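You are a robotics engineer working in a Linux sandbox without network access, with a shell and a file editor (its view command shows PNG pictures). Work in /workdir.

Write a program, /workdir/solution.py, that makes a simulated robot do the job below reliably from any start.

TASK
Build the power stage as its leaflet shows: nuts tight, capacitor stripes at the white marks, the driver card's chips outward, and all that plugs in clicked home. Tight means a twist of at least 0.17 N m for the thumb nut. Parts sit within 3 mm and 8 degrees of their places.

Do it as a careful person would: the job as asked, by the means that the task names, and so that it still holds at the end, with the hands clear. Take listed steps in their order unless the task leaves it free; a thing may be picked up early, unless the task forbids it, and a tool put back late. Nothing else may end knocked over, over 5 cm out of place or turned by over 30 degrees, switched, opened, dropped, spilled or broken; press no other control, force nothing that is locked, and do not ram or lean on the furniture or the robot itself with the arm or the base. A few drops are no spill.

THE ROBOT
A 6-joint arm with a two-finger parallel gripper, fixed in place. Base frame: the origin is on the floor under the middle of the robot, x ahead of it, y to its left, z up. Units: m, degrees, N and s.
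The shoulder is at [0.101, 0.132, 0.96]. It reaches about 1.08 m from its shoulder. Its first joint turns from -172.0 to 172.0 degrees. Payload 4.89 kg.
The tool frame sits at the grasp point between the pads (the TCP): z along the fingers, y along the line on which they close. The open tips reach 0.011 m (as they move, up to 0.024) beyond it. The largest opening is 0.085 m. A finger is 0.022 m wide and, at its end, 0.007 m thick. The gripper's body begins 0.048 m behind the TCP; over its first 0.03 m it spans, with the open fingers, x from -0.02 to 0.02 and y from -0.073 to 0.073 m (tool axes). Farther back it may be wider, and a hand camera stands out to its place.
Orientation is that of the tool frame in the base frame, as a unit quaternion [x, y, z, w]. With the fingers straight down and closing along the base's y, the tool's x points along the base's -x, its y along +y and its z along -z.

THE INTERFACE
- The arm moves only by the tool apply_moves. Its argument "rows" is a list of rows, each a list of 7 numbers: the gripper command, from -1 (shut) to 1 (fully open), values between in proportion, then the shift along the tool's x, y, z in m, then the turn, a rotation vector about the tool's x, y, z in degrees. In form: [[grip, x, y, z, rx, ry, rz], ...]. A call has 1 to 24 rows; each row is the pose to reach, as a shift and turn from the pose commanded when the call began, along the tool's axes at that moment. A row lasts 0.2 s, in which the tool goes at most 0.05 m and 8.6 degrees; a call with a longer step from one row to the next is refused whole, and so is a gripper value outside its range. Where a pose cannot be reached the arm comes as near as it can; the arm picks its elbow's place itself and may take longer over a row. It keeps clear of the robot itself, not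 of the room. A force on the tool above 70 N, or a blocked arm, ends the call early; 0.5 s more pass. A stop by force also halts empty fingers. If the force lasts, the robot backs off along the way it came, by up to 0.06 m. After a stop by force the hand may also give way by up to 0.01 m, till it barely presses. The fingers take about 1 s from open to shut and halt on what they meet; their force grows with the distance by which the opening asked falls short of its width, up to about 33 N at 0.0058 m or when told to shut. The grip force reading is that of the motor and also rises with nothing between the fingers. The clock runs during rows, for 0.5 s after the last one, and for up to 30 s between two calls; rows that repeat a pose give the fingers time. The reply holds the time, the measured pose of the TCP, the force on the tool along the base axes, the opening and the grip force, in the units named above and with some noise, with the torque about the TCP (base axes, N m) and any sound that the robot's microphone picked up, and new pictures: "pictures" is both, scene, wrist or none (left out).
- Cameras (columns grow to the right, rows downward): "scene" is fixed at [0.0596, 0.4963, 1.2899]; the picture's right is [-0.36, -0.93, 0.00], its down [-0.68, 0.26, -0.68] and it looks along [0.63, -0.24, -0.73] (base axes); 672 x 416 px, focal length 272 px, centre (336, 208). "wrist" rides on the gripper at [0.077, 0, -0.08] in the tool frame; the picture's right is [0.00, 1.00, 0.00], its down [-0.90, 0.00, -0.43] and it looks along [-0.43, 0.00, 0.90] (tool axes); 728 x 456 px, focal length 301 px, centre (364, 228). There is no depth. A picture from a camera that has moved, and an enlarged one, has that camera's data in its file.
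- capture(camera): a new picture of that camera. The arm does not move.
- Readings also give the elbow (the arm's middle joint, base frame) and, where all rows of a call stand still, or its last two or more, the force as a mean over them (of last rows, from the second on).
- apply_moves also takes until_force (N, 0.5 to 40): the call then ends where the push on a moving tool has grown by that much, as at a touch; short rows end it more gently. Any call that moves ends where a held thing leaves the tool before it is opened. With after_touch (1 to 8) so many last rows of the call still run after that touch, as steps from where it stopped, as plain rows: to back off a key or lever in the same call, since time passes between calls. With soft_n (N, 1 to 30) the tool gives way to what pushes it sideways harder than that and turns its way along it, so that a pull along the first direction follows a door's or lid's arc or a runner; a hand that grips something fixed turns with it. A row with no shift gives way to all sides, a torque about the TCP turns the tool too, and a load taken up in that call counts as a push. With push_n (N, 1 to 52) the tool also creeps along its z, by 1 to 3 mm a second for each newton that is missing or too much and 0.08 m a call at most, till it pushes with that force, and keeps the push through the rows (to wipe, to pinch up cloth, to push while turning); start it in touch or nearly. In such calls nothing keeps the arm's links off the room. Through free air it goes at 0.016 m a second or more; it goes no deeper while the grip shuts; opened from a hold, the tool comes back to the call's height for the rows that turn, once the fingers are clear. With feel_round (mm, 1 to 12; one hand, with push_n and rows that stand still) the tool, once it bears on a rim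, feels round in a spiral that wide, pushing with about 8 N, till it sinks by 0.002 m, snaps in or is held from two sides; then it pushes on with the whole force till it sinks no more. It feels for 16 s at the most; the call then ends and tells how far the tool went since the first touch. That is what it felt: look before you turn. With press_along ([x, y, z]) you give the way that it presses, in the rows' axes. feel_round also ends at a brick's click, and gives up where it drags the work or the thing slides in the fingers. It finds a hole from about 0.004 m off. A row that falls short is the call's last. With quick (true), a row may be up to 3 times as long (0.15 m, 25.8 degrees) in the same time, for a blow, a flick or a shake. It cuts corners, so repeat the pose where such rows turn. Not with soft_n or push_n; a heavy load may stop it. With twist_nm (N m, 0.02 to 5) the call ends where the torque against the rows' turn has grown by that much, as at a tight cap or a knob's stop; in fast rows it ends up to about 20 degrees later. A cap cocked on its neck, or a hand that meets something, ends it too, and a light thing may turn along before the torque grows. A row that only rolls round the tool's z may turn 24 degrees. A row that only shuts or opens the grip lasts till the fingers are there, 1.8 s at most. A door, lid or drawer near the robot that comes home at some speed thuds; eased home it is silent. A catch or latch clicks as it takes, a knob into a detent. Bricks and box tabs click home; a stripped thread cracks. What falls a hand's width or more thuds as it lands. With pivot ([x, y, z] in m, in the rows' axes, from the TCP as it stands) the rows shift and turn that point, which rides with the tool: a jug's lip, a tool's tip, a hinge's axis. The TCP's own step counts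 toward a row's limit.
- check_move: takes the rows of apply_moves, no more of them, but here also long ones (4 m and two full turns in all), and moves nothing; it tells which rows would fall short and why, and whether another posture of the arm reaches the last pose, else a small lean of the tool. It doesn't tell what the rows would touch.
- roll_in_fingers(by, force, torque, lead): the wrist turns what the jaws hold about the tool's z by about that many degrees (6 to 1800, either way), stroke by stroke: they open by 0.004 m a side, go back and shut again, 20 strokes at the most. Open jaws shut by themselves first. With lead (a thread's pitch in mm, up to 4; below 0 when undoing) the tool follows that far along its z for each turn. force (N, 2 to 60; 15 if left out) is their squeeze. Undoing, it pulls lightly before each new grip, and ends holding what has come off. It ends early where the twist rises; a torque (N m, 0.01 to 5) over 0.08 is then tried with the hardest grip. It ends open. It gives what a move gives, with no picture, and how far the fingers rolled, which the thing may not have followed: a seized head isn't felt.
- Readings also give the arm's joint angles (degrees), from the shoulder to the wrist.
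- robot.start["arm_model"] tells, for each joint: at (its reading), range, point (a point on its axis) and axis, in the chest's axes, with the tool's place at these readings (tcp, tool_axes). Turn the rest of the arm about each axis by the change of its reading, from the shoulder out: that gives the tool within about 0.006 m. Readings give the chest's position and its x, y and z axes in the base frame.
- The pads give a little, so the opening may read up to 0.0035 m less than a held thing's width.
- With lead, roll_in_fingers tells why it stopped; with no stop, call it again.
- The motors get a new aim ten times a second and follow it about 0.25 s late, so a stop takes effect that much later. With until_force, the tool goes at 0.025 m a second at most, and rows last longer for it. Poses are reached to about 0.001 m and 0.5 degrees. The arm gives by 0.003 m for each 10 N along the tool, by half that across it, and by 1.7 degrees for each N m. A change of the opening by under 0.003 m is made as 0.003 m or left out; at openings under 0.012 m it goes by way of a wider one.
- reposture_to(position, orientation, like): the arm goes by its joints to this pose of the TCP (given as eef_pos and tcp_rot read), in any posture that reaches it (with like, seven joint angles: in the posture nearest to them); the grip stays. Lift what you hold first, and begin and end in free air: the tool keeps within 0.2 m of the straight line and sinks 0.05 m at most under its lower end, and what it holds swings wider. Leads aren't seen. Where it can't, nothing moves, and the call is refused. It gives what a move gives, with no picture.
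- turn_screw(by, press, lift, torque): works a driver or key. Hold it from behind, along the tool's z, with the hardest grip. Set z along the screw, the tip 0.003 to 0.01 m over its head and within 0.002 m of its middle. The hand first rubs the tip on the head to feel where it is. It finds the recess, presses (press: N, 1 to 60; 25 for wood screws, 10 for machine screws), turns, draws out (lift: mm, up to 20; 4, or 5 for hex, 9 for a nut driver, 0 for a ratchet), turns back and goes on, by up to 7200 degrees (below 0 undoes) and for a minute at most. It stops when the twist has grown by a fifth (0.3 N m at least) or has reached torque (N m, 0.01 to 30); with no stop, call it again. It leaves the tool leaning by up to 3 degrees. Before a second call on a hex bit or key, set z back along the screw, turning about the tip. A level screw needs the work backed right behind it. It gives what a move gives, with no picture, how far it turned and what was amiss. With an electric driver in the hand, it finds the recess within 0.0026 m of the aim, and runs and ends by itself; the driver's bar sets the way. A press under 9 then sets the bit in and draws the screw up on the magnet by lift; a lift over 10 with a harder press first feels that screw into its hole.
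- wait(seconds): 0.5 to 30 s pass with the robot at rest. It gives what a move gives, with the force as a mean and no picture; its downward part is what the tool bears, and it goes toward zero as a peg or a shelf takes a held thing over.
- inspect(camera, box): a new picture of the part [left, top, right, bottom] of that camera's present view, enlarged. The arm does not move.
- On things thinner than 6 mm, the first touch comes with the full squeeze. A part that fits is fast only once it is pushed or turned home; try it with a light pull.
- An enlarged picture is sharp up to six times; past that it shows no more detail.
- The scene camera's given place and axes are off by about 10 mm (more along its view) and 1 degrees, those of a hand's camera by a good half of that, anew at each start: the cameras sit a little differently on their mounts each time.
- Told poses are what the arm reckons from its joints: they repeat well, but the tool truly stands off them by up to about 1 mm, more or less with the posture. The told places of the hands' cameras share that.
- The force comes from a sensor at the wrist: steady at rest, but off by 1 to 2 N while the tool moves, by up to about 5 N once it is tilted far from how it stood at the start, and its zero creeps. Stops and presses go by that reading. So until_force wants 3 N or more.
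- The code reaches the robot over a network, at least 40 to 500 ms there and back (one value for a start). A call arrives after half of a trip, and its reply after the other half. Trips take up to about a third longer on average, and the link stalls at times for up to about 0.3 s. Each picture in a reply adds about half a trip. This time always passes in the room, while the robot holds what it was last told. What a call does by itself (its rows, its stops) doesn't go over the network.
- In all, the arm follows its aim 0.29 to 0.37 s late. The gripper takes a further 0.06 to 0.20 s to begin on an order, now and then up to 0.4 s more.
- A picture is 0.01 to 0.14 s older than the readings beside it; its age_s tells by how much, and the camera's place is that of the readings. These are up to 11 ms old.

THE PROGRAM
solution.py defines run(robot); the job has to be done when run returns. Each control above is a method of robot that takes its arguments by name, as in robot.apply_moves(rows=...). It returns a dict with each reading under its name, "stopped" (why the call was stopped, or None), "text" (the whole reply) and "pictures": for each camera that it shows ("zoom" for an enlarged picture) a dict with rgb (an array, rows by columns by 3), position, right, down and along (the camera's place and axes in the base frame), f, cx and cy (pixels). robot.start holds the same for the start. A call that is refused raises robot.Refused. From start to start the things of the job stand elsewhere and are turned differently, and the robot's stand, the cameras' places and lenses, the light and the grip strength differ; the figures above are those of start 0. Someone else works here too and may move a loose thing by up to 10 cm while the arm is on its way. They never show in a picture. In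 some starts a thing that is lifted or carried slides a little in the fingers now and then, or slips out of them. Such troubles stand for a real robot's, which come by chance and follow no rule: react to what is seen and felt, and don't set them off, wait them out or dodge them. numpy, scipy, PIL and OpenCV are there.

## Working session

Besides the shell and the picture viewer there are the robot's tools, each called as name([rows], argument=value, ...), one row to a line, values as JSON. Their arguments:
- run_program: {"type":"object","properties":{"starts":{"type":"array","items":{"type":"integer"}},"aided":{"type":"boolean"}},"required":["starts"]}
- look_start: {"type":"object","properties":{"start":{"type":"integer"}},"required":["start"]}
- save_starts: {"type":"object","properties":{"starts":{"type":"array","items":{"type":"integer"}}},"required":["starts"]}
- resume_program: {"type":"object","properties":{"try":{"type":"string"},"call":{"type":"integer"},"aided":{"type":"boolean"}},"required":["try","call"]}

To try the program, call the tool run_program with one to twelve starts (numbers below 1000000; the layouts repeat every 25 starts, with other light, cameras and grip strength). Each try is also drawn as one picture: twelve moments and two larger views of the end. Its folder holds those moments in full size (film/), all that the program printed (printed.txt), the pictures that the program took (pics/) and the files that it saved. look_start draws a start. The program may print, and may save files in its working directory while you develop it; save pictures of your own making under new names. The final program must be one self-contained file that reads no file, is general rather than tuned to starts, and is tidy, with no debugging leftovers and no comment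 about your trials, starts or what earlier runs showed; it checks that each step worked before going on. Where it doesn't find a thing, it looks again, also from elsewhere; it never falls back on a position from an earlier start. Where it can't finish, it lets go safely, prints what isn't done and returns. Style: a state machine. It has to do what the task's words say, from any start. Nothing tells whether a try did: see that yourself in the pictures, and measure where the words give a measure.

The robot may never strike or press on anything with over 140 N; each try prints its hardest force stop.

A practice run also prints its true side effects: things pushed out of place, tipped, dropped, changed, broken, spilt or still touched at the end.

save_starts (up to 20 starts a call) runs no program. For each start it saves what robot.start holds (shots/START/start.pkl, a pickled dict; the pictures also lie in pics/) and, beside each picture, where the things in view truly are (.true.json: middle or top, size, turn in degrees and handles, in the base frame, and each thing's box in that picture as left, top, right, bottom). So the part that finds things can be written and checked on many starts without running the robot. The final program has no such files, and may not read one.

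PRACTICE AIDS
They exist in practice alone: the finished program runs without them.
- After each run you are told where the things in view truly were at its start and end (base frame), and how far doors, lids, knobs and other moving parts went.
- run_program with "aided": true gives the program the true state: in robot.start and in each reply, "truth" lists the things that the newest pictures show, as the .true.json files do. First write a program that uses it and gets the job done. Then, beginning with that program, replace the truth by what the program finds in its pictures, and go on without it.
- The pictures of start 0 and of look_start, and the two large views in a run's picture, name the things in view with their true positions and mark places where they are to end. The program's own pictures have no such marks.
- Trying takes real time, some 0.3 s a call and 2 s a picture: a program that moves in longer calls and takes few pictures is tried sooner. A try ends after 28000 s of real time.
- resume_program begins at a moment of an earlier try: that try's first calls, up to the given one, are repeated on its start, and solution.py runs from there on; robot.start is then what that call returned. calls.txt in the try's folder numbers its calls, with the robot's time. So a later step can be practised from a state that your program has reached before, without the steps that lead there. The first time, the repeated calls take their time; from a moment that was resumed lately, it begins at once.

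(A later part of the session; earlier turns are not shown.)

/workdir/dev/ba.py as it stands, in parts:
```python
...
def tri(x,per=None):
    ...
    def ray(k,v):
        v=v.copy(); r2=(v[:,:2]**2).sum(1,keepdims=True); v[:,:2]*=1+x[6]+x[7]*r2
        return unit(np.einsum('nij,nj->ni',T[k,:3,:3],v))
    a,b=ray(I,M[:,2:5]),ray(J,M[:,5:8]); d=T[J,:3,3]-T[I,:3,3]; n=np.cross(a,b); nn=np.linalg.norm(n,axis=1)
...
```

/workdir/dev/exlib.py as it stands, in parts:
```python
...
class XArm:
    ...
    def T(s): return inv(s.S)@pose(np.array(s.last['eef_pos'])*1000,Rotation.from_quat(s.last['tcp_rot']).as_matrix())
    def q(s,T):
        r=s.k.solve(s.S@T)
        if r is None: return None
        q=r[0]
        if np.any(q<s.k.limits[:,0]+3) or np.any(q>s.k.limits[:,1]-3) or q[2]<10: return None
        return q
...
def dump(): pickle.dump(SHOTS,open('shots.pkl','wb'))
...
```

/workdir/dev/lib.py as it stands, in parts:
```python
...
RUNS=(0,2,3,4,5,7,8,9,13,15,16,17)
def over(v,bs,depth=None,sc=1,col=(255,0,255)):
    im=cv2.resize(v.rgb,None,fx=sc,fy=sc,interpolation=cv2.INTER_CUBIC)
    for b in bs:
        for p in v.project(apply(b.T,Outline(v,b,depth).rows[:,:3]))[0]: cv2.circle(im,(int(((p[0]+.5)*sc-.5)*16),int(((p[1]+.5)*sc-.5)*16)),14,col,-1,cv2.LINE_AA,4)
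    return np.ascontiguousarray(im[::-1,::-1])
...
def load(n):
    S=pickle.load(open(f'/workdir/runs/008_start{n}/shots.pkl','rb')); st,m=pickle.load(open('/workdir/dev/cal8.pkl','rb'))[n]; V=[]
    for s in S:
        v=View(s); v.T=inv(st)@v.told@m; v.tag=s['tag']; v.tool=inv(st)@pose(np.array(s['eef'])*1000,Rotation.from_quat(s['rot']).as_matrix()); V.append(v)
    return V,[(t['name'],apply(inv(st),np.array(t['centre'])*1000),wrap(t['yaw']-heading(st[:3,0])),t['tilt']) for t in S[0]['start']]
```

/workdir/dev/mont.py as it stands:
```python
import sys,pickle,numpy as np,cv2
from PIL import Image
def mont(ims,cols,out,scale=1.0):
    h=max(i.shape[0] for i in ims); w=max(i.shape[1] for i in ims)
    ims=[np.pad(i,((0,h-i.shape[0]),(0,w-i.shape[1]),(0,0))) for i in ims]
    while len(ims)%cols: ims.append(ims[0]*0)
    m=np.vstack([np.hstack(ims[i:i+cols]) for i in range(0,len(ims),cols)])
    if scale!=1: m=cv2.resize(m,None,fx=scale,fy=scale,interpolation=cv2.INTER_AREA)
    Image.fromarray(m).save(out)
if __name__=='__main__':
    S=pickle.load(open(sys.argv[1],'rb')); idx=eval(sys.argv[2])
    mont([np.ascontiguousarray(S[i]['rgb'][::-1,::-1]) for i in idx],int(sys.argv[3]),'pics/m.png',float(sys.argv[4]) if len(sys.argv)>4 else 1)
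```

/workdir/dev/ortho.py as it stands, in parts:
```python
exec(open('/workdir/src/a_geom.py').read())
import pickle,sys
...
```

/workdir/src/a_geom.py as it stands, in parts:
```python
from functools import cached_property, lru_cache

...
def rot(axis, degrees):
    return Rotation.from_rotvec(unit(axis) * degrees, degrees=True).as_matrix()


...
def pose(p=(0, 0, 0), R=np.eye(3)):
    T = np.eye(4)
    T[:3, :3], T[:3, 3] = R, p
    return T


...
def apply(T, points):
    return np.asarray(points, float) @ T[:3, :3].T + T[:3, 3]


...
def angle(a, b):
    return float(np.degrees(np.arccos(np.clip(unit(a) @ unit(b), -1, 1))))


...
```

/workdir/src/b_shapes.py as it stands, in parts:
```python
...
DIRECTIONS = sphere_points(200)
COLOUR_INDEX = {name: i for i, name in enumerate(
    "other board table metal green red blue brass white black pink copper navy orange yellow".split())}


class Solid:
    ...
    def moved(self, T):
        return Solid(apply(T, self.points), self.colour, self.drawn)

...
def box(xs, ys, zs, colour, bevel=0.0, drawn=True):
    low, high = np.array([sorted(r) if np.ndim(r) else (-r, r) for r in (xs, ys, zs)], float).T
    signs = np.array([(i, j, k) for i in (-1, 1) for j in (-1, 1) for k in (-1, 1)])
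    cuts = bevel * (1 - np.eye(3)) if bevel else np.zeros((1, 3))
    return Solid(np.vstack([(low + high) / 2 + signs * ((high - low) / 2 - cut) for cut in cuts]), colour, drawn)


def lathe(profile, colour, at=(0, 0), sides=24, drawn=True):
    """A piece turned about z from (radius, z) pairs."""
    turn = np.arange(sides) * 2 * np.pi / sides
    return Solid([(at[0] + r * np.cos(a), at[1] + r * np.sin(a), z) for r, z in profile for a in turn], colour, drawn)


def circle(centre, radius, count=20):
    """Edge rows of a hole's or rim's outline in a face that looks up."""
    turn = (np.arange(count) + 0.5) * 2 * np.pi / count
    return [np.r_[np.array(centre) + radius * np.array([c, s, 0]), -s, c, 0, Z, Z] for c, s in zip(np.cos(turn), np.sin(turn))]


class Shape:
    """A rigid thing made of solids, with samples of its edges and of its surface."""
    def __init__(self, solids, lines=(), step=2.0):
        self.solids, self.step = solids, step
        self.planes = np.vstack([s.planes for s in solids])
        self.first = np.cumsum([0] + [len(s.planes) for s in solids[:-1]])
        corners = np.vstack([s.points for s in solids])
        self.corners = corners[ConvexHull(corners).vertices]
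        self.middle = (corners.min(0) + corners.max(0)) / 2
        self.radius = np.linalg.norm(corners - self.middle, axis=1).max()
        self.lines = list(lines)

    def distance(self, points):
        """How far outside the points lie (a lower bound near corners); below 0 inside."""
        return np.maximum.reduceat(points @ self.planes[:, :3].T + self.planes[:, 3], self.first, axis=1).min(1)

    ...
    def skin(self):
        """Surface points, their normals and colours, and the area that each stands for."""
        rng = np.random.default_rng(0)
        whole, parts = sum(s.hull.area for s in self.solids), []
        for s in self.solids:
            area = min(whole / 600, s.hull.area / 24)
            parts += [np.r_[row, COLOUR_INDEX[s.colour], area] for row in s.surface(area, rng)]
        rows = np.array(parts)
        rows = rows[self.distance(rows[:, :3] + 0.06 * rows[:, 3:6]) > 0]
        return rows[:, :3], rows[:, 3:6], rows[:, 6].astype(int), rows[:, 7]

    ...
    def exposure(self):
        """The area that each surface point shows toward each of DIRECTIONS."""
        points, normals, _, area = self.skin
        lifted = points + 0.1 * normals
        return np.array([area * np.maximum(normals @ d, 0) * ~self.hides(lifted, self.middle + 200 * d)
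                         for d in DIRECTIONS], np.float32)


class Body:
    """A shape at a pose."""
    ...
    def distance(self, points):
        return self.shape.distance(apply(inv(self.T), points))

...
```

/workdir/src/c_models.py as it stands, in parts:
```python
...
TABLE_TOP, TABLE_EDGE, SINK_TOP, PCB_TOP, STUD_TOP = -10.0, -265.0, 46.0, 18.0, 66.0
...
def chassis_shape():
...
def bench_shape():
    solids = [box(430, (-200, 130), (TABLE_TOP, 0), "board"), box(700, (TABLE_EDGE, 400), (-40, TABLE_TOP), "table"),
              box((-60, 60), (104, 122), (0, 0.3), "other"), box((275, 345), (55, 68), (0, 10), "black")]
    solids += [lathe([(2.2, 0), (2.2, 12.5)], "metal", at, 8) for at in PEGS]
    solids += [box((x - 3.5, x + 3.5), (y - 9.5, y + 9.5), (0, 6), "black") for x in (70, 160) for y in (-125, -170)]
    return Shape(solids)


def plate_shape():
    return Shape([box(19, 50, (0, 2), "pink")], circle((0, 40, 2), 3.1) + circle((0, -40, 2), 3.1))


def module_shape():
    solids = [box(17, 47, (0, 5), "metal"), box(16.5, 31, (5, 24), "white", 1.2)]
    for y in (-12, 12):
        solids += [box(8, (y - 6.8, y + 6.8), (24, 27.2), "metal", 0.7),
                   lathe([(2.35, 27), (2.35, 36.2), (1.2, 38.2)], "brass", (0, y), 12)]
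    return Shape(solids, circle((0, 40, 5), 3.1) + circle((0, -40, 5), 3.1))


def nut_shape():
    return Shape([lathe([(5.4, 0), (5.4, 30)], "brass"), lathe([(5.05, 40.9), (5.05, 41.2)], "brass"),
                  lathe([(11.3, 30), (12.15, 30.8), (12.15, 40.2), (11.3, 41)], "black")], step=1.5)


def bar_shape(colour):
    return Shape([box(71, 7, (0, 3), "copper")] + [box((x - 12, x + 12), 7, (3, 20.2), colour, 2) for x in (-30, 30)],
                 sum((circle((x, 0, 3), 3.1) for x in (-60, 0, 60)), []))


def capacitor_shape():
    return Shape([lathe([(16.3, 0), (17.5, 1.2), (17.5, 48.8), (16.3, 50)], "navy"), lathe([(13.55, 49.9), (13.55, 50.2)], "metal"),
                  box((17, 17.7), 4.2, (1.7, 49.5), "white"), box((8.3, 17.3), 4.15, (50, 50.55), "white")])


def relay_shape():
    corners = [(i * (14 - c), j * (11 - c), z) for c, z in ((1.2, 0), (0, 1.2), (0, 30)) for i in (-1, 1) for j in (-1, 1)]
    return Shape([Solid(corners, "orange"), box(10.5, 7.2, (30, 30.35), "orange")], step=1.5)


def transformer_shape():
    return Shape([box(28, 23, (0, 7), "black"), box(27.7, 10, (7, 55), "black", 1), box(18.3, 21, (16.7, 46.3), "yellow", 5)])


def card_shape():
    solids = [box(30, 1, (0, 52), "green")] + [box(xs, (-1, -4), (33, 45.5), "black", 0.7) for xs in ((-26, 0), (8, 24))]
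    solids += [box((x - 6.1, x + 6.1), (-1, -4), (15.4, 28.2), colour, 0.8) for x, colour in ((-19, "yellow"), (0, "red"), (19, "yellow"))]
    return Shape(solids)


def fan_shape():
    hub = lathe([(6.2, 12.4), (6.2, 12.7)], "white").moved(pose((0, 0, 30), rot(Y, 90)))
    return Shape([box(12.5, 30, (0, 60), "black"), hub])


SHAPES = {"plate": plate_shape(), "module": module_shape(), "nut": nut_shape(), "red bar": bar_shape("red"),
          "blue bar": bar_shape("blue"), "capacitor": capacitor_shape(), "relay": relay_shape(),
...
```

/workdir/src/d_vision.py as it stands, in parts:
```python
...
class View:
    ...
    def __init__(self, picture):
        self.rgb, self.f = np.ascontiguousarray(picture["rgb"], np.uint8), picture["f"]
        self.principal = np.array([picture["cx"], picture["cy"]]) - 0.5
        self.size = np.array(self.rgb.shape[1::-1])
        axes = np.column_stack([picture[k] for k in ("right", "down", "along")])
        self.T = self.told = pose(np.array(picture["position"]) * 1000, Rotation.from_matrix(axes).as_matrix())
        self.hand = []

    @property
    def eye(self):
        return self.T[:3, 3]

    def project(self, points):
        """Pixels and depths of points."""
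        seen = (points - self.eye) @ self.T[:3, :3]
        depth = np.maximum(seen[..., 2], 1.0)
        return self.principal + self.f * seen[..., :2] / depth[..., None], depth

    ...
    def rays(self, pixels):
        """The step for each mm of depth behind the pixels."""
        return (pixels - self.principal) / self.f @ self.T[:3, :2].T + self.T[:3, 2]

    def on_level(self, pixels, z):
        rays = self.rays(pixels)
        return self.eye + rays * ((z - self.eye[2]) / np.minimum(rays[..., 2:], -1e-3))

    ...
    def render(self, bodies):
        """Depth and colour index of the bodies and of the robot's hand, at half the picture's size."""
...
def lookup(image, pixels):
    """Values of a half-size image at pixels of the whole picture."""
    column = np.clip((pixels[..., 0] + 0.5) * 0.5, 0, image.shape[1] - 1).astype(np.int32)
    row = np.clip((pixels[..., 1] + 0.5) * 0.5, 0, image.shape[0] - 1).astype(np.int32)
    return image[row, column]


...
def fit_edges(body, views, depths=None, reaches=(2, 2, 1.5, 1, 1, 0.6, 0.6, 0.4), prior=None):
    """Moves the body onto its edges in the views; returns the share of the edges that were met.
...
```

View /workdir/pics/m.png

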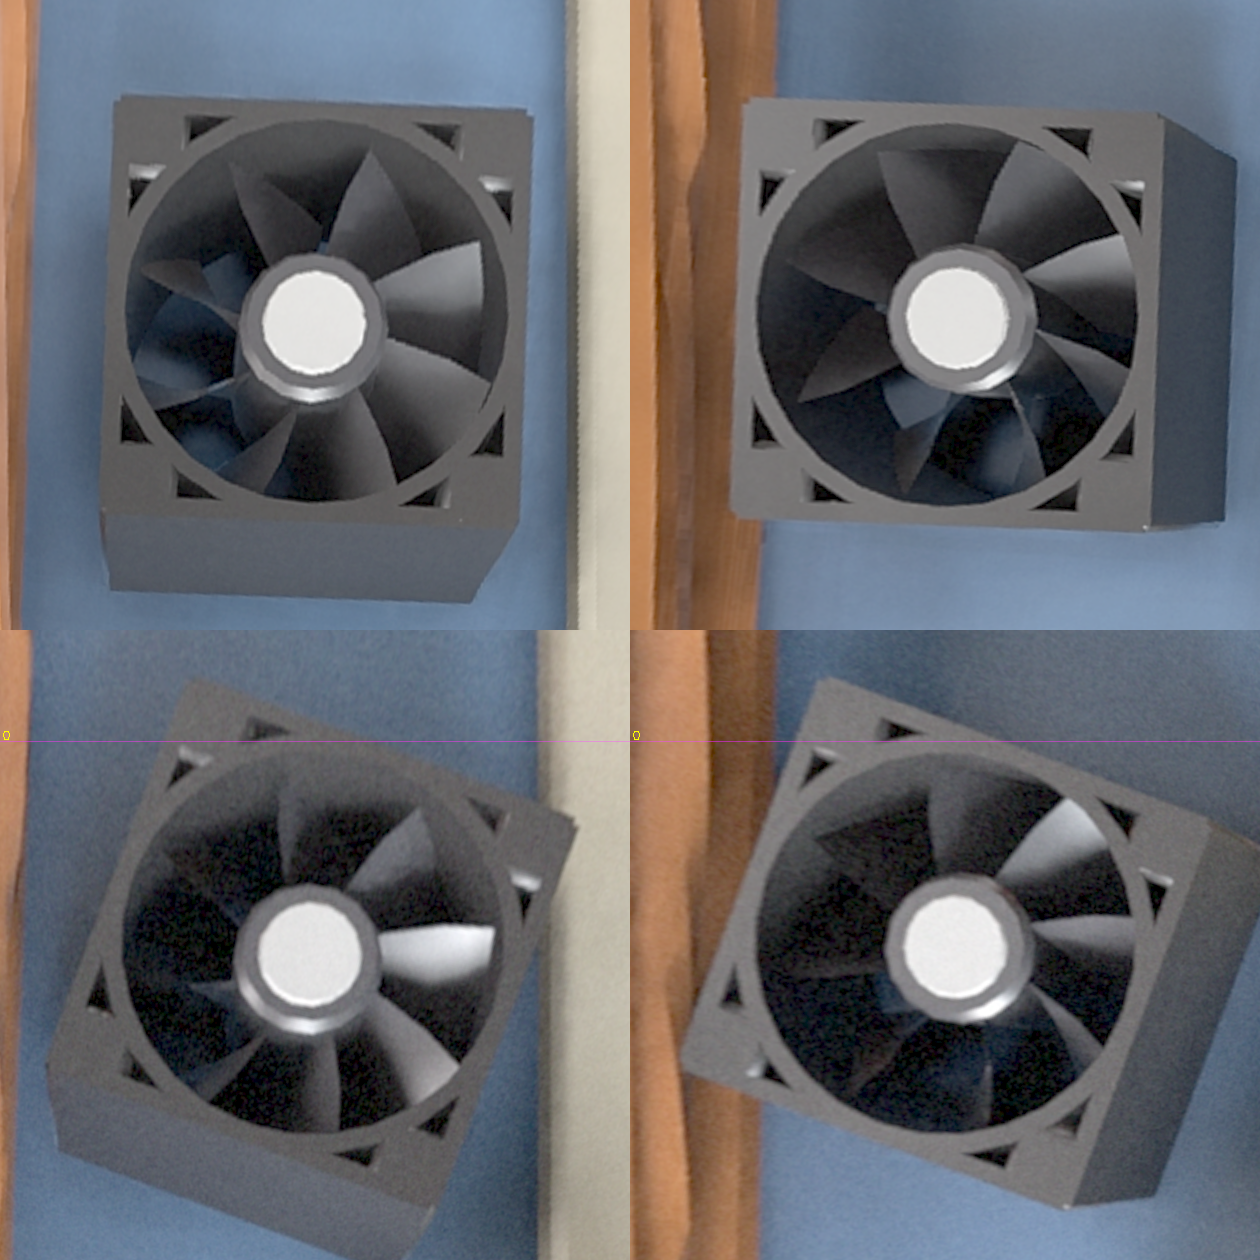

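```bash
cd /workdir; python3 - <<'E'
p='/workdir/src/c_models.py'; s=open(p).read()
s=s.replace('''    hub = lathe([(6.2, 12.4), (6.2, 12.7)], "white").moved(pose((0, 0, 30), rot(Y, 90)))
    return Shape([box(12.5, 30, (0, 60), "black"), hub])
''','''    faces = [pose((0, 0, 30), rot(Y, turn)) for turn in (90, -90)]
    hubs = [lathe([(7, 12.4), (7, 12.6)], "white").moved(T) for T in faces]
    rims = [np.r_[apply(T, row[:3]), (row[3:].reshape(3, 3) @ T[:3, :3].T).ravel()] for T in faces for row in circle((0, 0, 12.5), 27.2, 40)]
    return Shape([box(12.5, 30, (0, 60), "black"), *hubs], rims)
''')
open(p,'w').write(s)
p='/workdir/src/b_shapes.py'; s=open(p).read()
s=s.replace('''COLOUR_INDEX = {name: i for i, name in enumerate(
    "other board table metal green red blue brass white black pink copper navy orange yellow".split())}
''','''
# Each colour as it looks beside the kitting board: red, green, blue, darkest and brightest shade, sheen.
COLOURS = {"other": (128, 128, 128, 0.2, 2.0, 0), "board": (150, 143, 120, 0.45, 1.35, 1), "table": (77, 105, 138, 0.4, 1.35, 2),
           "metal": (170, 171, 170, 0.45, 1.6, 1), "green": (34, 105, 63, 0.5, 1.4, 20), "red": (180, 48, 38, 0.4, 1.3, 12),
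           "blue": (50, 98, 195, 0.5, 1.3, 10), "brass": (180, 138, 50, 0.3, 1.4, 12), "white": (225, 225, 218, 0.55, 1.25, 1),
           "black": (40, 40, 41, 0.2, 1.8, 8), "pink": (235, 168, 175, 0.7, 1.3, 2), "copper": (190, 100, 48, 0.45, 1.3, 10),
           "navy": (27, 38, 98, 0.4, 1.4, 10), "orange": (235, 118, 38, 0.5, 1.25, 6), "yellow": (235, 200, 45, 0.5, 1.25, 8)}
COLOUR_INDEX = {name: i for i, name in enumerate(COLOURS)}
''')
s=s.replace('''        rows = rows[self.distance(rows[:, :3] + 0.06 * rows[:, 3:6]) > 0]
''','''        rows = rng.permutation(rows[self.distance(rows[:, :3] + 0.06 * rows[:, 3:6]) > 0]).astype(np.float32)
''')
s=s.replace("area = min(whole / 600, s.hull.area / 24)","area = min(whole / 900, s.hull.area / 36)")
open(p,'w').write(s)
E
cat > src/e_find.py <<'E'


# ---------------------------------------------------------------- fitting by colour

SHADES = 44


def shade_cells(rgb):
    """Index into a table over all colours, with finer steps in the dark."""
    cell = (np.clip(rgb / 256, 0, 0.999) ** 0.75 * SHADES).astype(int)
    return (cell[..., 0] * SHADES + cell[..., 1]) * SHADES + cell[..., 2]


def colour_table(light):
    """How likely each cell is for each colour, under a light that scales red, green and blue."""
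    rng, table = np.random.default_rng(0), []
    for *rgb, dark, bright, sheen in COLOURS.values():
        shade = rng.triangular(dark, (dark + 2) / 3, bright, (20000, 1))
        tint = np.exp(rng.normal(0, 0.035, (20000, 3)))
        drawn = (shade * rgb * tint + rng.exponential(sheen, (20000, 1))) * light
        drawn += 0.5 * np.maximum(drawn.max(1, keepdims=True) - 240, 0) * rng.random((20000, 1))
        counts = np.bincount(shade_cells(drawn), minlength=SHADES ** 3).astype(np.float32) / 20000
        table.append(ndimage.gaussian_filter(counts.reshape((SHADES,) * 3), 0.7).ravel())
    table[COLOUR_INDEX["other"]] = np.mean(table[1:], axis=0)
    return np.column_stack(table) + 1e-7


def lighting(rgb, expected):
    """The light in a picture, judged by the known surfaces in it."""
    ratios = [rgb[expected == COLOUR_INDEX[name]] / COLOURS[name][:3] for name in ("board", "table")]
    if sum(map(len, ratios)) < 1500:
        ratios.append(rgb[expected == COLOUR_INDEX["metal"]] / COLOURS["metal"][:3])
    ratios = np.vstack(ratios) + 0.01
    level = ratios.mean(1)
    plain = np.abs(np.log(ratios / level[:, None])).max(1) < 0.15
    if plain.sum() < 200:
        return np.ones(3)
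    return np.median(ratios[plain] / level[plain, None], axis=0) * np.percentile(level[plain], 60)


class Evidence:
    """For each pixel of a view, how much better each colour explains it than the known bodies do."""

    def __init__(self, view, known):
        self.view = view
        self.depth, expected = view.render(known)
        if view.likelihood is None:
            rgb = cv2.resize(view.rgb, expected.shape[::-1], interpolation=cv2.INTER_AREA)
            view.likelihood = colour_table(lighting(rgb, expected))[shade_cells(rgb)]
        prior = cv2.blur(np.eye(len(COLOURS), dtype=np.float32)[expected], (3, 3)) + 0.01
        self.gain = np.clip(np.log(view.likelihood / (prior * view.likelihood).sum(2, keepdims=True)), -3, 3)

    def weigh(self, shape, R, p, count, focus):
        """The evidence for the shape at each of the poses R, p, and the area on which it rests (mm2 at the focus)."""
        view = self.view
        points, _, colours, _ = shape.skin
        toward = np.einsum("nji,nj->ni", R, view.eye - p) - shape.middle
        area = shape.exposure[(toward @ DIRECTIONS.T).argmax(1), :count] * max(len(points) / count, 1)
        turn = (view.T[:3, :3].T @ R).astype(np.float32)
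        seen = (turn @ points[:count].T) + ((p - view.eye) @ view.T[:3, :3]).astype(np.float32)[:, :, None]
        depth = np.maximum(seen[:, 2], 20)
        rows, columns = self.depth.shape
        column, row = [(seen[:, k] / depth * (view.f / 2) + np.float32(view.principal[k] / 2 + 0.25)).astype(np.int32) for k in (0, 1)]
        inside = (column > 0) & (column < columns) & (row > 0) & (row < rows)
        pixel = (row * columns + column) * inside
        area *= inside * (depth < self.depth.ravel()[pixel] + 6) * (np.float32(view.project(focus)[1]) / depth) ** 2
        return (area * self.gain.ravel()[pixel * len(COLOURS) + colours[:count]]).sum(1), area.sum(1)

    def blobs(self, colours, width):
        """Pixels at the middles of patches of these colours, about so many mm wide, the plainest first."""
        strength = np.maximum(self.gain[..., [COLOUR_INDEX[c] for c in colours]].max(2), 0) * (self.depth > 150)
        size = width * self.view.f / 2 / np.median(self.depth)
        strength = cv2.GaussianBlur(strength, (0, 0), size / 3) - 0.8 * cv2.blur(strength, (int(5 * size),) * 2)
        rows, columns = np.nonzero((strength == ndimage.maximum_filter(strength, int(size) + 2)) & (strength > 0.5))
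        return [(strength[r, c], np.array([2 * c + 0.5, 2 * r + 0.5])) for r, c in zip(rows, columns)]


def ground_level(points):
    """The height of the table, the board or the chassis under the points."""
    x, y = points[..., 0], points[..., 1]
    level = np.where((np.abs(x) < 430) & (np.abs(y + 35) < 165), 0, TABLE_TOP)
    level = np.where((np.abs(x) < 190) & (np.abs(y) < 82), np.where(x > 2, PCB_TOP, 4), level)
    return np.where((np.abs(x + 75) < 70) & (np.abs(y) < 56), SINK_TOP, level)


def clearance(shape, R, p):
    """How far the shape floats over the ground at each of the poses."""
    points = shape.corners[::1 + len(shape.corners) // 40] @ R.transpose(0, 2, 1) + p[:, None]
    return (points[..., 2] - ground_level(points)).min(1)


QUARTER_TURNS = Rotation.create_group("O").as_matrix()


class Search:
    """Looks for one kind of part in a few views, among the bodies that are known already."""

    def __init__(self, kind, views, known):
        self.kind, self.shape, self.views = kind, KINDS[kind].shape, views
        self.evidence = [Evidence(view, known) for view in views]
        self.rng = np.random.default_rng(0)

    def merit(self, R, p, focus, count=2000):
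        evidence, area = np.sum([e.weigh(self.shape, R, p, count, focus) for e in self.evidence], axis=0)
        lift = clearance(self.shape, R, p)
        return evidence - area * np.minimum(0.03 * np.maximum(lift - 9, 0) + 0.1 * np.maximum(-lift - 2, 0), 0.8), area

    def seeds(self, most):
        """Places worth a search."""
        found, places = [], []
        for e in self.evidence:
            for strength, pixel in e.blobs(*KINDS[self.kind].mark):
                behind = e.view.eye + e.view.rays(pixel) * lookup(e.depth, pixel)
                found.append((strength, e.view.on_level(pixel, np.clip(behind[2], TABLE_TOP, 80) + 15)))
        for _, place in sorted(found, key=lambda f: -f[0]):
            if within_bench(place) and all(np.linalg.norm(place - other) > 18 for other in places):
                places.append(place)
        return places[:most]

    def climb(self, R, centre, focus, schedule):
        """Improves the best of the poses by ever smaller random steps; returns them, the best first."""
        middle, rng = self.shape.middle, self.rng
        for keep, children, step, count in schedule:
            R, centre = np.repeat(R[:keep], children, 0), np.repeat(centre[:keep], children, 0)
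            size = step * rng.random((len(R), 1)) * (np.arange(len(R))[:, None] % children > 0)
            turn = rng.normal(size=(len(R), 3)) * size * 1.5 / np.maximum(self.shape.levers, 12)
            R = R @ Rotation.from_rotvec(turn * (rng.random(turn.shape) < 0.6)).as_matrix()
            centre = centre + rng.normal(size=centre.shape) * size * (rng.random(centre.shape) < 0.6)
            merit = self.merit(R, centre - R @ middle, focus, count)[0].reshape(-1, children)
            best = (merit.argmax(1) + np.arange(len(merit)) * children)[np.argsort(-merit.max(1))]
            R, centre = R[best], centre[best]
        return R, centre

    def rough(self, place, tries=2000):
        """Bodies near the place that suit the colours, the best first."""
        rng, shape = self.rng, self.shape
        turn = Rotation.from_euler("ZX", np.column_stack([rng.uniform(0, 7, tries), rng.normal(0, 0.15, tries)]))
        R = turn.as_matrix() @ QUARTER_TURNS[rng.integers(0, 24, tries)]
        marked = shape.skin[0][np.isin(shape.skin[2], [COLOUR_INDEX[c] for c in KINDS[self.kind].mark[0]])]
        anchor = (marked[rng.integers(0, len(marked), tries)] + marked.mean(0)) / 2
        p = place + rng.normal(0, 3, (tries, 3)) - np.einsum("nij,nj->ni", R, anchor)
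        p[:, 2] -= clearance(shape, R, p)
        order = np.argsort(-self.merit(R, p, place, 160)[0])
        R, centre = R[order], (p + R @ shape.middle)[order]
        R, centre = self.climb(R, centre, place, [(40, 10, 6, 160)] * 3 + [(16, 16, 4, 300)] * 3 + [(6, 20, 2.5, 600)] * 3)
        return [Body(shape, pose(c - r @ shape.middle, r)) for r, c in zip(R, centre)]

    def rate(self, body):
        """Notes on the body the share of its edges that were met and how well its colours agree."""
        body.edges = fit_edges(body, self.views, [e.depth for e in self.evidence], (0.7,))
        merit, area = self.merit(body.T[None, :3, :3], body.T[None, :3, 3], body.centre)
        body.area, body.colour = area[0], merit[0] / max(area[0], 1)
        body.score = (merit[0] + 4 * body.edges * area[0])
        return body

    def refine(self, body, reaches=(2.5, 2, 1.5, 1.5, 1, 1, 0.7, 0.5)):
        fit_edges(body, self.views, [e.depth for e in self.evidence], reaches)
        return self.rate(body)

    def best(self, place):
        """The best fit near the place, with its lookalike poses tried as well."""
        bodies = self.rough(place)
        body = max((self.refine(b, (3, 2, 1.5, 1)) for b in bodies[:3]), key=lambda b: b.score)
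        R = body.T[:3, :3] @ KINDS[self.kind].lookalikes
        R, centre = self.climb(R, np.tile(body.centre, (len(R), 1)), place, [(len(R), 16, 2, 600)] * 3)
        rivals = [Body(self.shape, pose(c - r @ self.shape.middle, r)) for r, c in zip(R, centre)][:6]
        return max((self.refine(b) for b in [body, *rivals]), key=lambda b: b.score)


def within_bench(place):
    return abs(place[0]) < 640 and TABLE_EDGE - 10 < place[1] < 280
E
python3 - <<'E'
p='/workdir/src/c_models.py'; s=open(p).read()
i=s.index('SHAPES = {')
s=s[:i]+'''@dataclass
class Kind:
    shape: Shape
    mark: tuple             # colours by which it is spotted, and the width of that patch
    lookalikes: np.ndarray  # turns about its middle after which it looks much the same


def turns(*pairs):
    """All products of turns about the given axes by the given angles."""
    products = [np.eye(3)]
    for axis, angles in pairs:
        products = [R @ rot(axis, a) for R in products for a in angles]
    return np.array(products)


HALVES, QUARTERS = (0, 180), (0, 90, 180, 270)
KINDS = {
    "plate": Kind(plate_shape(), (["pink"], 38), turns((Y, HALVES))),
    "module": Kind(module_shape(), (["white"], 35), turns((Y, QUARTERS))),
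    "nut": Kind(nut_shape(), (["black", "brass"], 22), turns((X, HALVES))),
    "red bar": Kind(bar_shape("red"), (["red"], 18), turns((X, QUARTERS))),
    "blue bar": Kind(bar_shape("blue"), (["blue"], 18), turns((X, QUARTERS))),
    "capacitor": Kind(capacitor_shape(), (["navy"], 35), turns((X, HALVES), (Z, range(0, 360, 30)))),
    "relay": Kind(relay_shape(), (["orange"], 28), turns((Z, (0, 90)), (X, (0, 90)), (Y, (0, 90)))),
    "transformer": Kind(transformer_shape(), (["yellow"], 30), turns((Y, QUARTERS))),
    "card": Kind(card_shape(), (["green"], 25), turns((Y, QUARTERS), (Z, HALVES))),
    "fan": Kind(fan_shape(), (["black"], 40), turns((Y, (0, 90)))),
}
CHASSIS, BENCH = Body(chassis_shape(), np.eye(4)), Body(bench_shape(), np.eye(4))
'''
open(p,'w').write(s)
p='/workdir/src/a_geom.py'; s=open(p).read()
s=s.replace("from functools","from dataclasses import dataclass\nfrom functools")
open(p,'w').write(s)
p='/workdir/src/b_shapes.py'; s=open(p).read()
s=s.replace('''        self.lines = list(lines)
''','''        half = np.ptp(corners, axis=0) / 2
        self.levers = np.sqrt((half ** 2).sum() - half ** 2)
        self.lines = list(lines)
''')
open(p,'w').write(s)
p='/workdir/src/d_vision.py'; s=open(p).read()
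s=s.replace("        self.hand = []\n","        self.hand, self.likelihood = [], None\n")
open(p,'w').write(s)
E
cat >> dev/lib.py <<'E'
KN=['plate','module','plate','module','fan','nut','nut','nut','nut','red bar','blue bar','capacitor','capacitor','capacitor','transformer','relay']
E
cat > dev/t_find.py <<'E'
exec(open('/workdir/dev/lib.py').read())
from multiprocessing import Pool
def job(n):
    V,th=load(n); res=[]; txt=''
    for i in (1,2,4,5,6,8,10,11,12,13,14,15):
        vs=[v for v in V if v.tag==str(i)]
        if len(vs)<2: continue
        t=time.time(); S=Search(KN[i],vs,[BENCH,CHASSIS]); t1=time.time()-t
        sd=sorted(S.seeds(8),key=lambda p:np.linalg.norm(p-th[i][1]))
        if not sd: txt+=f'{n} {i} NO SEED\n'; sd=[th[i][1]]
        b=S.best(sd[0]); e=np.linalg.norm(b.centre-th[i][1]); tilt=angle(b.T[:3,2],Z)
        bad=e>2.2 or (abs(tilt-th[i][3])>4 and KN[i]!='fan')
        if bad or len(sys.argv)>1: txt+='%d %2d %-11s seed %.0f err %.1f tilt %.0f/%d edges %.2f col %.2f t %.1f %.1f %s\n'%(n,i,KN[i],np.linalg.norm(sd[0]-th[i][1]),e,tilt,th[i][3],b.edges,b.colour,t1,time.time()-t,'BAD'*bad)
        res.append((n,i,b.T,bad,b.edges,b.colour,over(vs[0],[b])[60:396,170:558]))
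    return res,txt
if __name__=='__main__':
    with Pool(2) as P: R=P.map(job,eval(sys.argv[1]) if len(sys.argv)>1 else RUNS)
    print(''.join(t for _,t in R)); R=sum((r for r,_ in R),[])
    pickle.dump(R,open('dev/fits.pkl','wb'))
    for k in sorted(set(KN)):
        a=np.array([r[4:6] for r in R if KN[r[1]]==k and not r[3]])
        if len(a): print(k,len(a),'edges',np.percentile(a[:,0],[0,50,100]),'colour',np.percentile(a[:,1],[0,50,100]))
    ims=[r[6] for r in R if r[3]]
    if ims: mont(ims[:25],5,'pics/m.png')
E
export OMP_NUM_THREADS=1 OPENBLAS_NUM_THREADS=1; time python3 dev/t_find.py "(2,17)"
```

```text
multiprocessing.pool.RemoteTraceback: 
"""
Traceback (most recent call last):
  File "/workdir/dev/t_find.py", line 13, in job
    if bad or len(sys.argv)>1: txt+='%d %2d %-11s seed %.0f err %.1f tilt %.0f/%d edges %.2f col %.2f t %.1f %.1f %s\n'%(n,i,KN[i],np.linalg.norm(sd[0]-th[i][1]),e,tilt,th[i][3],b.edges,b.colour,t1,time.time()-t,'BAD'*bad)
                                                                                                                                                                                                                    ~~~~~^~~~
TypeError: can't multiply sequence by non-int of type 'numpy.bool'
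"""

The above exception was the direct cause of the following exception:

Traceback (most recent call last):
  File "/workdir/dev/t_find.py", line 17, in <module>
    with Pool(2) as P: R=P.map(job,eval(sys.argv[1]) if len(sys.argv)>1 else RUNS)
                         ~~~~~^^^^^^^^^^^^^^^^^^^^^^^^^^^^^^^^^^^^^^^^^^^^^^^^^^^^
TypeError: can't multiply sequence by non-int of type 'numpy.bool'

real	0m10.690s
user	0m10.782s
sys	0m1.194s
```

```bash
cd /workdir; sed -i "s/bad=e>2.2 or (abs(tilt-th\[i\]\[3\])>4 and KN\[i\]!='fan')/bad=bool(e>2.2 or (abs(tilt-th[i][3])>4 and KN[i]!='fan'))/" dev/t_find.py; sed -i '1i import os; os.environ["OMP_NUM_THREADS"]=os.environ["OPENBLAS_NUM_THREADS"]="1"' dev/lib.py; time python3 dev/t_find.py "(2,17)"
```

```text
2  1 module      seed 22 err 1.2 tilt 0/0 edges 0.71 col 1.11 t 0.3 1.1 
2  2 plate       seed 10 err 0.6 tilt 1/0 edges 0.85 col 2.86 t 0.4 0.7 
2  4 fan         seed 22 err 0.9 tilt 90/0 edges 0.78 col 2.29 t 0.4 0.9 
2  5 nut         seed 15 err 1.4 tilt 59/58 edges 0.95 col 2.45 t 0.3 0.8 
2  6 nut         seed 12 err 1.3 tilt 0/0 edges 0.91 col 2.44 t 0.3 0.5 
2  8 nut         seed 11 err 1.0 tilt 88/88 edges 0.90 col 2.47 t 0.3 0.5 
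2 10 blue bar    seed 28 err 1.3 tilt 1/0 edges 0.93 col 2.29 t 0.3 0.9 
2 11 capacitor   seed 8 err 1.6 tilt 90/90 edges 0.90 col 1.28 t 0.3 1.0 
2 12 capacitor   seed 7 err 1.1 tilt 90/90 edges 0.84 col 1.58 t 0.4 0.8 
2 13 capacitor   seed 8 err 1.0 tilt 89/90 edges 0.85 col 1.20 t 0.4 0.8 
2 14 transformer seed 12 err 1.6 tilt 91/93 edges 0.77 col 2.59 t 0.4 0.9 
2 15 relay       seed 5 err 1.5 tilt 89/90 edges 0.94 col 2.44 t 0.4 0.8 
17  1 module      seed 26 err 6.7 tilt 25/0 edges 0.36 col 0.76 t 0.3 1.1 BAD
17  2 plate       seed 7 err 1.3 tilt 179/0 edges 0.93 col 2.67 t 0.4 0.7 BAD
17  4 fan         seed 19 err 1.5 tilt 90/0 edges 0.81 col 2.40 t 0.4 0.9 
17  5 nut         seed 16 err 2.1 tilt 77/77 edges 0.94 col 2.28 t 0.3 0.8 
17  6 nut         seed 11 err 2.0 tilt 58/58 edges 0.99 col 1.61 t 0.3 0.5 
17  8 nut         seed 14 err 1.9 tilt 78/77 edges 0.95 col 2.62 t 0.3 0.5 
17 10 blue bar    seed 30 err 2.0 tilt 91/90 edges 0.90 col 2.10 t 0.3 0.9 
17 11 capacitor   seed 4 err 2.0 tilt 90/90 edges 0.83 col 1.94 t 0.3 1.0 
17 12 capacitor   seed 5 err 2.0 tilt 90/90 edges 0.87 col 1.71 t 0.4 0.8 
17 13 capacitor   seed 16 err 2.0 tilt 89/90 edges 0.90 col 1.38 t 0.4 0.8 
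17 14 transformer seed 13 err 1.6 tilt 92/93 edges 0.93 col 2.18 t 0.4 0.9 
17 15 relay       seed 6 err 1.4 tilt 112/112 edges 0.97 col -0.04 t 0.5 0.9 

blue bar 2 edges [0.9  0.92 0.93] colour [2.1  2.19 2.29]
capacitor 6 edges [0.83 0.86 0.9 ] colour [1.2  1.48 1.94]
fan 2 edges [0.78 0.8  0.81] colour [2.29 2.35 2.4 ]
module 1 edges [0.71 0.71 0.71] colour [1.11 1.11 1.11]
nut 6 edges [0.9  0.95 0.99] colour [1.61 2.44 2.62]
plate 1 edges [0.85 0.85 0.85] colour [2.86 2.86 2.86]
relay 2 edges [0.94 0.95 0.97] colour [-0.04  1.2   2.44]
transformer 2 edges [0.77 0.85 0.93] colour [2.18 2.38 2.59]
real	0m10.819s
user	0m18.746s
sys	0m1.980s
```

```bash
cd /workdir; sed -i "s/bad=bool(e>2.2 or (abs(tilt-th\[i\]\[3\])>4 and KN\[i\]!='fan'))/bad=bool(e>3 or (abs(tilt-th[i][3])>4 and KN[i] not in ('fan','plate')))/" dev/t_find.py; time python3 dev/t_find.py
```

```text
5 10 blue bar    seed 31 err 0.7 tilt 70/74 edges 0.96 col 2.23 t 0.3 0.7 BAD
8 15 relay       seed 2 err 3.6 tilt 90/112 edges 0.47 col 2.07 t 0.4 0.7 BAD
9  1 module      seed 26 err 5.7 tilt 17/0 edges 0.32 col 0.53 t 0.3 0.7 BAD
16  1 module      seed 17 err 4.3 tilt 13/0 edges 0.42 col 0.74 t 0.3 0.7 BAD
17  1 module      seed 26 err 6.7 tilt 25/0 edges 0.36 col 0.76 t 0.3 0.7 BAD

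blue bar 11 edges [0.87 0.91 1.  ] colour [1.51 2.17 2.36]
capacitor 36 edges [0.83 0.92 0.97] colour [1.03 1.91 2.48]
fan 12 edges [0.78 0.82 0.9 ] colour [1.8  2.41 2.67]
module 9 edges [0.68 0.78 0.88] colour [0.65 1.11 1.2 ]
nut 36 edges [0.85 0.94 0.99] colour [1.61 2.47 2.76]
plate 12 edges [0.83 0.92 0.98] colour [1.21 2.8  2.86]
relay 11 edges [0.79 0.96 1.  ] colour [-0.04  2.05  2.76]
transformer 12 edges [0.76 0.84 0.93] colour [1.64 2.41 2.69]
real	0m50.145s
user	1m32.754s
sys	0m5.289s
```

```bash
cd /workdir; cat > dev/t_col.py <<'E'
exec(open('/workdir/dev/lib.py').read())
R=pickle.load(open('dev/fits.pkl','rb')); names=list(COLOURS); D={k:[] for k in names}; rng=np.random.default_rng(0)
for n in RUNS:
    V,th=load(n); B={i:Body(KINDS[KN[i]].shape,T) for m,i,T,bad,*_ in R if m==n and not bad}
    for v in V:
        d0,c0=v.render([BENCH,CHASSIS]); d,c=v.render([BENCH,CHASSIS,*B.values()])
        rgb=cv2.resize(v.rgb,c.shape[::-1],interpolation=cv2.INTER_AREA); L=lighting(rgb,c0)
        for k,nm in enumerate(names):
            m=cv2.erode((c==k).astype(np.uint8),np.ones((3,3)))>0
            if nm in('metal','white','black','red','blue','brass') and v.tag!='chassis': m&=d<d0-.1
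            if nm=='green' and v.tag!='chassis': continue
            p=rgb[m]
            if len(p)>10: p=p[rng.integers(0,len(p),60)]; D[nm].append(np.c_[p,np.tile(L,(60,1))])
D={k:np.vstack(v) for k,v in D.items() if v}; pickle.dump(D,open('dev/col.pkl','wb'))
ims=[]
for nm in names[1:]:
    d=D[nm]; q=d[:,:3]/d[:,3:]; clip=d[:,:3].max(1)>245; im=np.full((400,400,3),255,np.uint8)
    for x in range(0,400,50): im[x,:]=220; im[:,x]=220
    m=q.mean(1)
    for ch,col in ((0,(255,0,0)),(1,(0,170,0)),(2,(0,0,255))):
        for a,b,cl in zip(m,q[:,ch],clip): im[int(np.clip(399-b*1.25,0,399)),int(np.clip(a*1.25,0,399))]=np.array(col)*(.4 if cl else 1)
    cv2.putText(im,nm,(5,20),0,.7,(0,0,0)); ims.append(im)
mont(ims,5,'pics/m.png')
E
python3 dev/t_col.py
```

```text
(no output)
```

View /workdir/pics/m.png

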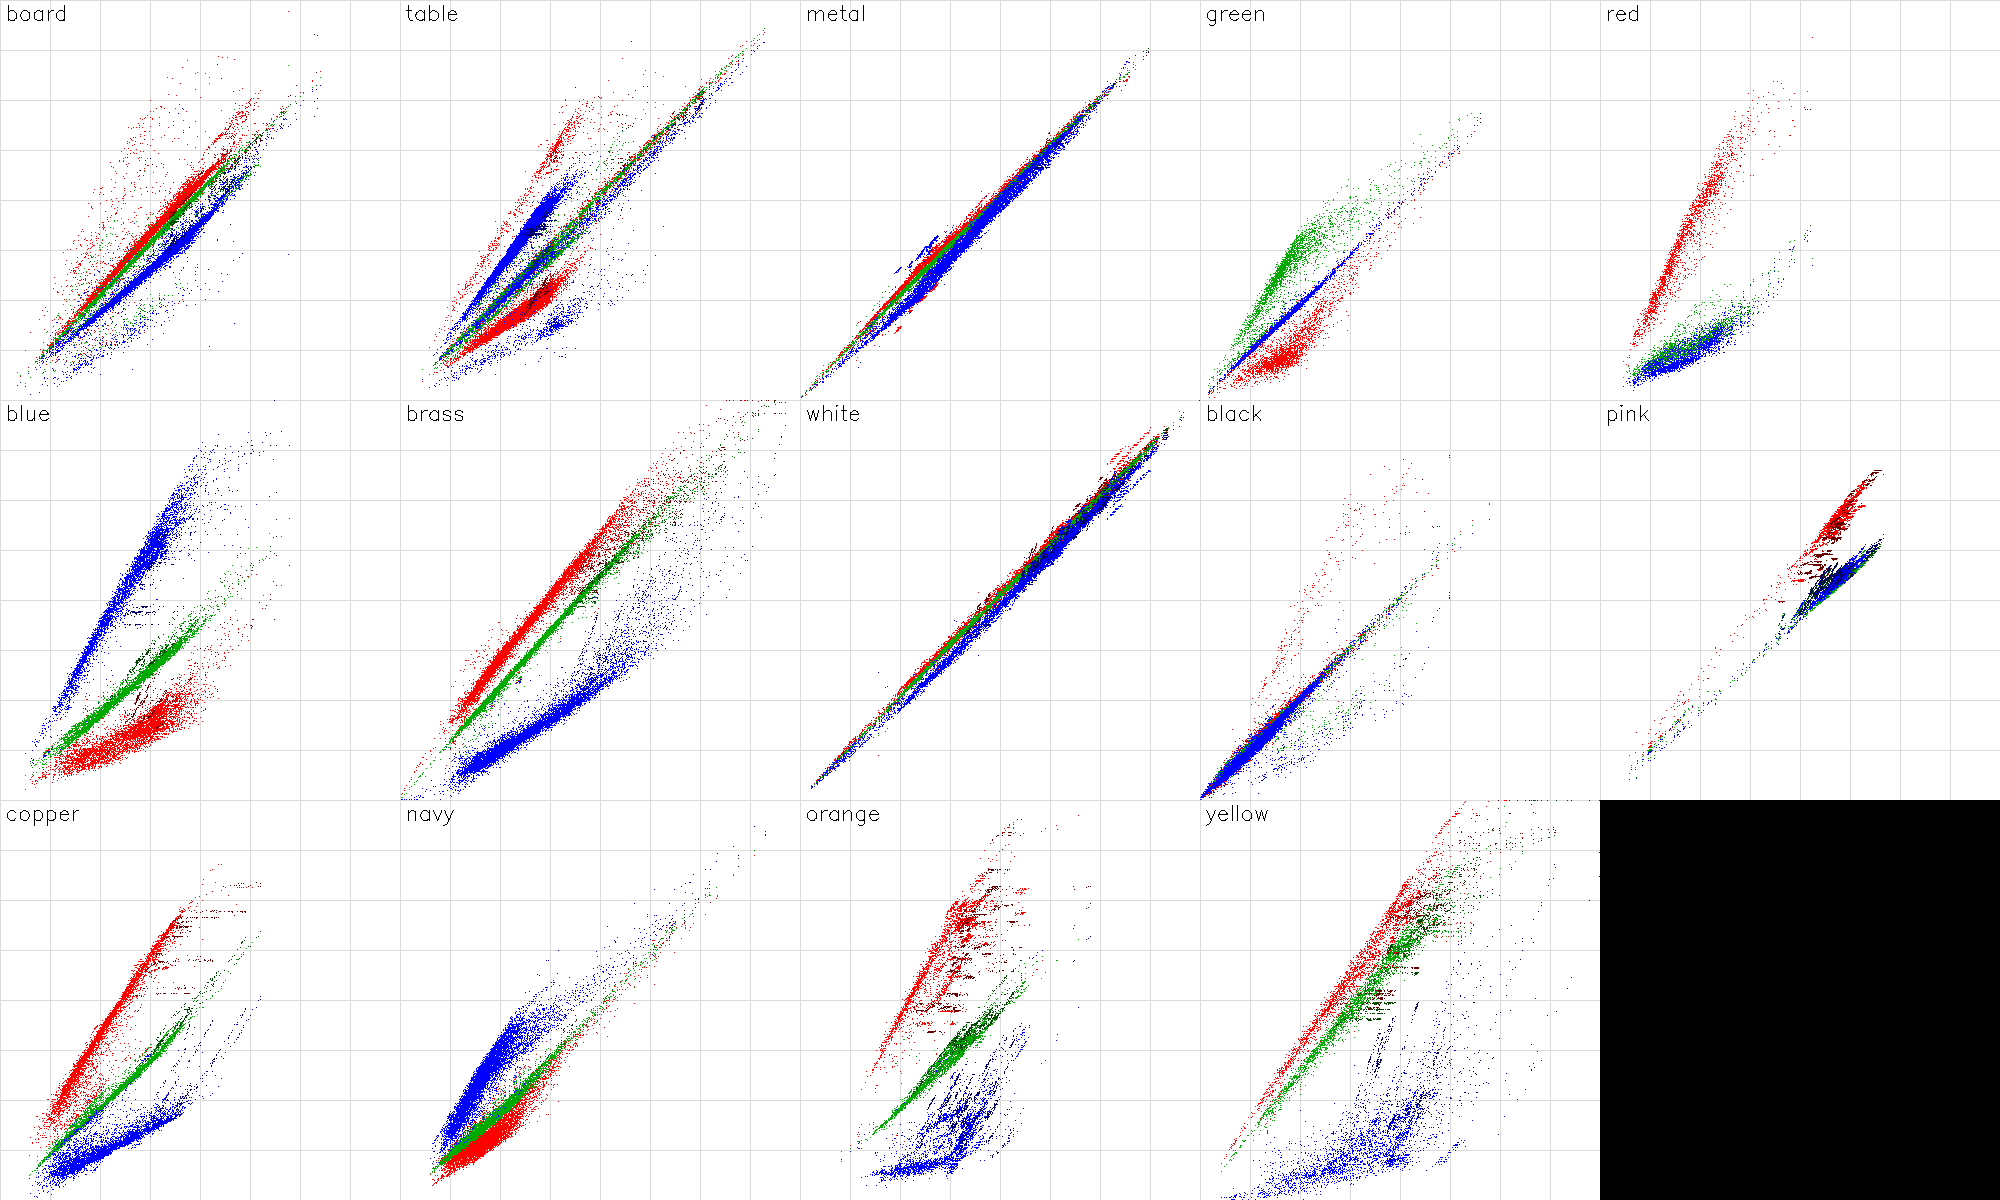

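```bash
cd /workdir; cat > dev/t_col2.py <<'E'
exec(open('/workdir/dev/lib.py').read())
from multiprocessing import Pool
D=pickle.load(open('dev/col.pkl','rb')); N=12000; rng=np.random.default_rng(0)
G=rng.normal(size=(N,1)); TN=rng.normal(size=(N,3)); EX=rng.exponential(1,(N,1)); U=rng.random((N,1))
def table(p,L,g):
    rgb,spread,sheen,tint=np.abs(p[:3]),abs(p[3]),abs(p[4]),abs(p[5])
    drawn=np.hypot(rgb*np.exp(tint*TN)*np.maximum(1+spread*G,.1),sheen*EX)*L
    top=drawn.max(1,keepdims=True); drawn=drawn+(top-drawn)*np.clip((top-g[0])/g[1],0,1)*U
    drawn=np.minimum(drawn,g[2]+(255-g[2])*np.tanh((drawn-g[2])/(255-g[2])).clip(0))
    c=np.bincount(shade_cells(drawn),minlength=SHADES**3).astype(np.float32)/N
    return ndimage.gaussian_filter(c.reshape((SHADES,)*3),.7).ravel()
def prep(nm):
    d=D[nm]; lv=d[:,3:].mean(1); out=[]
    for lo,hi in ((0,.95),(.95,1.1),(1.1,1.3),(1.3,3)):
        k=(lv>=lo)&(lv<hi)
        if k.sum()>20:
            x=d[k]; t=x[:,3:]/lv[k,None]; w=np.clip((x[:,:3].max(1,keepdims=True)-220)/30,0,1)
            out.append((np.median(lv[k]),shade_cells(x[:,:3]/t**(1-w)),k.sum()**.5))
    return out
def cost(p,P,g): return -sum(w*np.log(table(p,L,g)[c]+1e-5).mean() for L,c,w in P)/sum(w for *_,w in P)
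def fit(a):
    nm,p0,g=a; P=prep(nm); sc=np.array([15,15,15,.08,8,.02])
    r=optimize.minimize(lambda x:cost(p0+x*sc,P,g),np.zeros(6),method='Nelder-Mead',options=dict(maxfev=220,initial_simplex=np.vstack([np.zeros(6),np.eye(6)])))
    return np.abs(p0+r.x*sc),r.fun
names=list(COLOURS)[1:]; PP=[np.array([*COLOURS[n][:3],.2,15,.035],float) for n in names]; g=np.array([190,130,200.])
if __name__=='__main__':
  for it in range(2):
    with Pool(2) as P: R=P.map(fit,[(n,p,g) for n,p in zip(names,PP)])
    PP=[r[0] for r in R]
    if it==0:
        Q=[(PP[names.index(n)],prep(n)) for n in ('pink','orange','yellow','brass','blue','copper','red','board','table')]
        g=optimize.minimize(lambda g:sum(cost(p,P,g) for p,P in Q),g,method='Nelder-Mead',options=dict(maxfev=80,initial_simplex=g+np.vstack([np.zeros(3),25*np.eye(3)]))).x; print(g)
  for n,(p,f) in zip(names,R): print(n,np.round(p[:3]),np.round(p[3],2),np.round(p[4]),np.round(p[5],3),round(f,2))
E
time python3 dev/t_col2.py
```

```text
[162.92 339.18 202.91]
board [144. 137. 114.] 0.18 2.0 0.0 5.24
table [ 69.  97. 130.] 0.16 11.0 0.0 6.24
metal [93. 91. 79.] 0.23 91.0 0.004 6.42
green [25. 92. 53.] 0.31 34.0 0.001 6.62
red [131.  38.  30.] 0.33 13.0 0.056 6.77
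blue [ 43.  85. 175.] 0.27 16.0 0.0 6.56
brass [144. 117.  49.] 0.37 20.0 0.001 6.77
white [228. 228. 216.] 0.31 7.0 0.0 5.18
black [40. 40. 38.] 0.4 22.0 0.0 5.34
pink [231. 166. 169.] 0.06 7.0 0.003 4.22
copper [140.  76.  35.] 0.36 16.0 0.001 6.49
navy [37. 50. 92.] 0.28 30.0 0.001 6.3
orange [208. 101.  24.] 0.17 19.0 0.002 6.66
yellow [226. 190.  20.] 0.31 21.0 0.001 7.03
real	0m59.674s
user	1m36.215s
sys	0m0.140s
```

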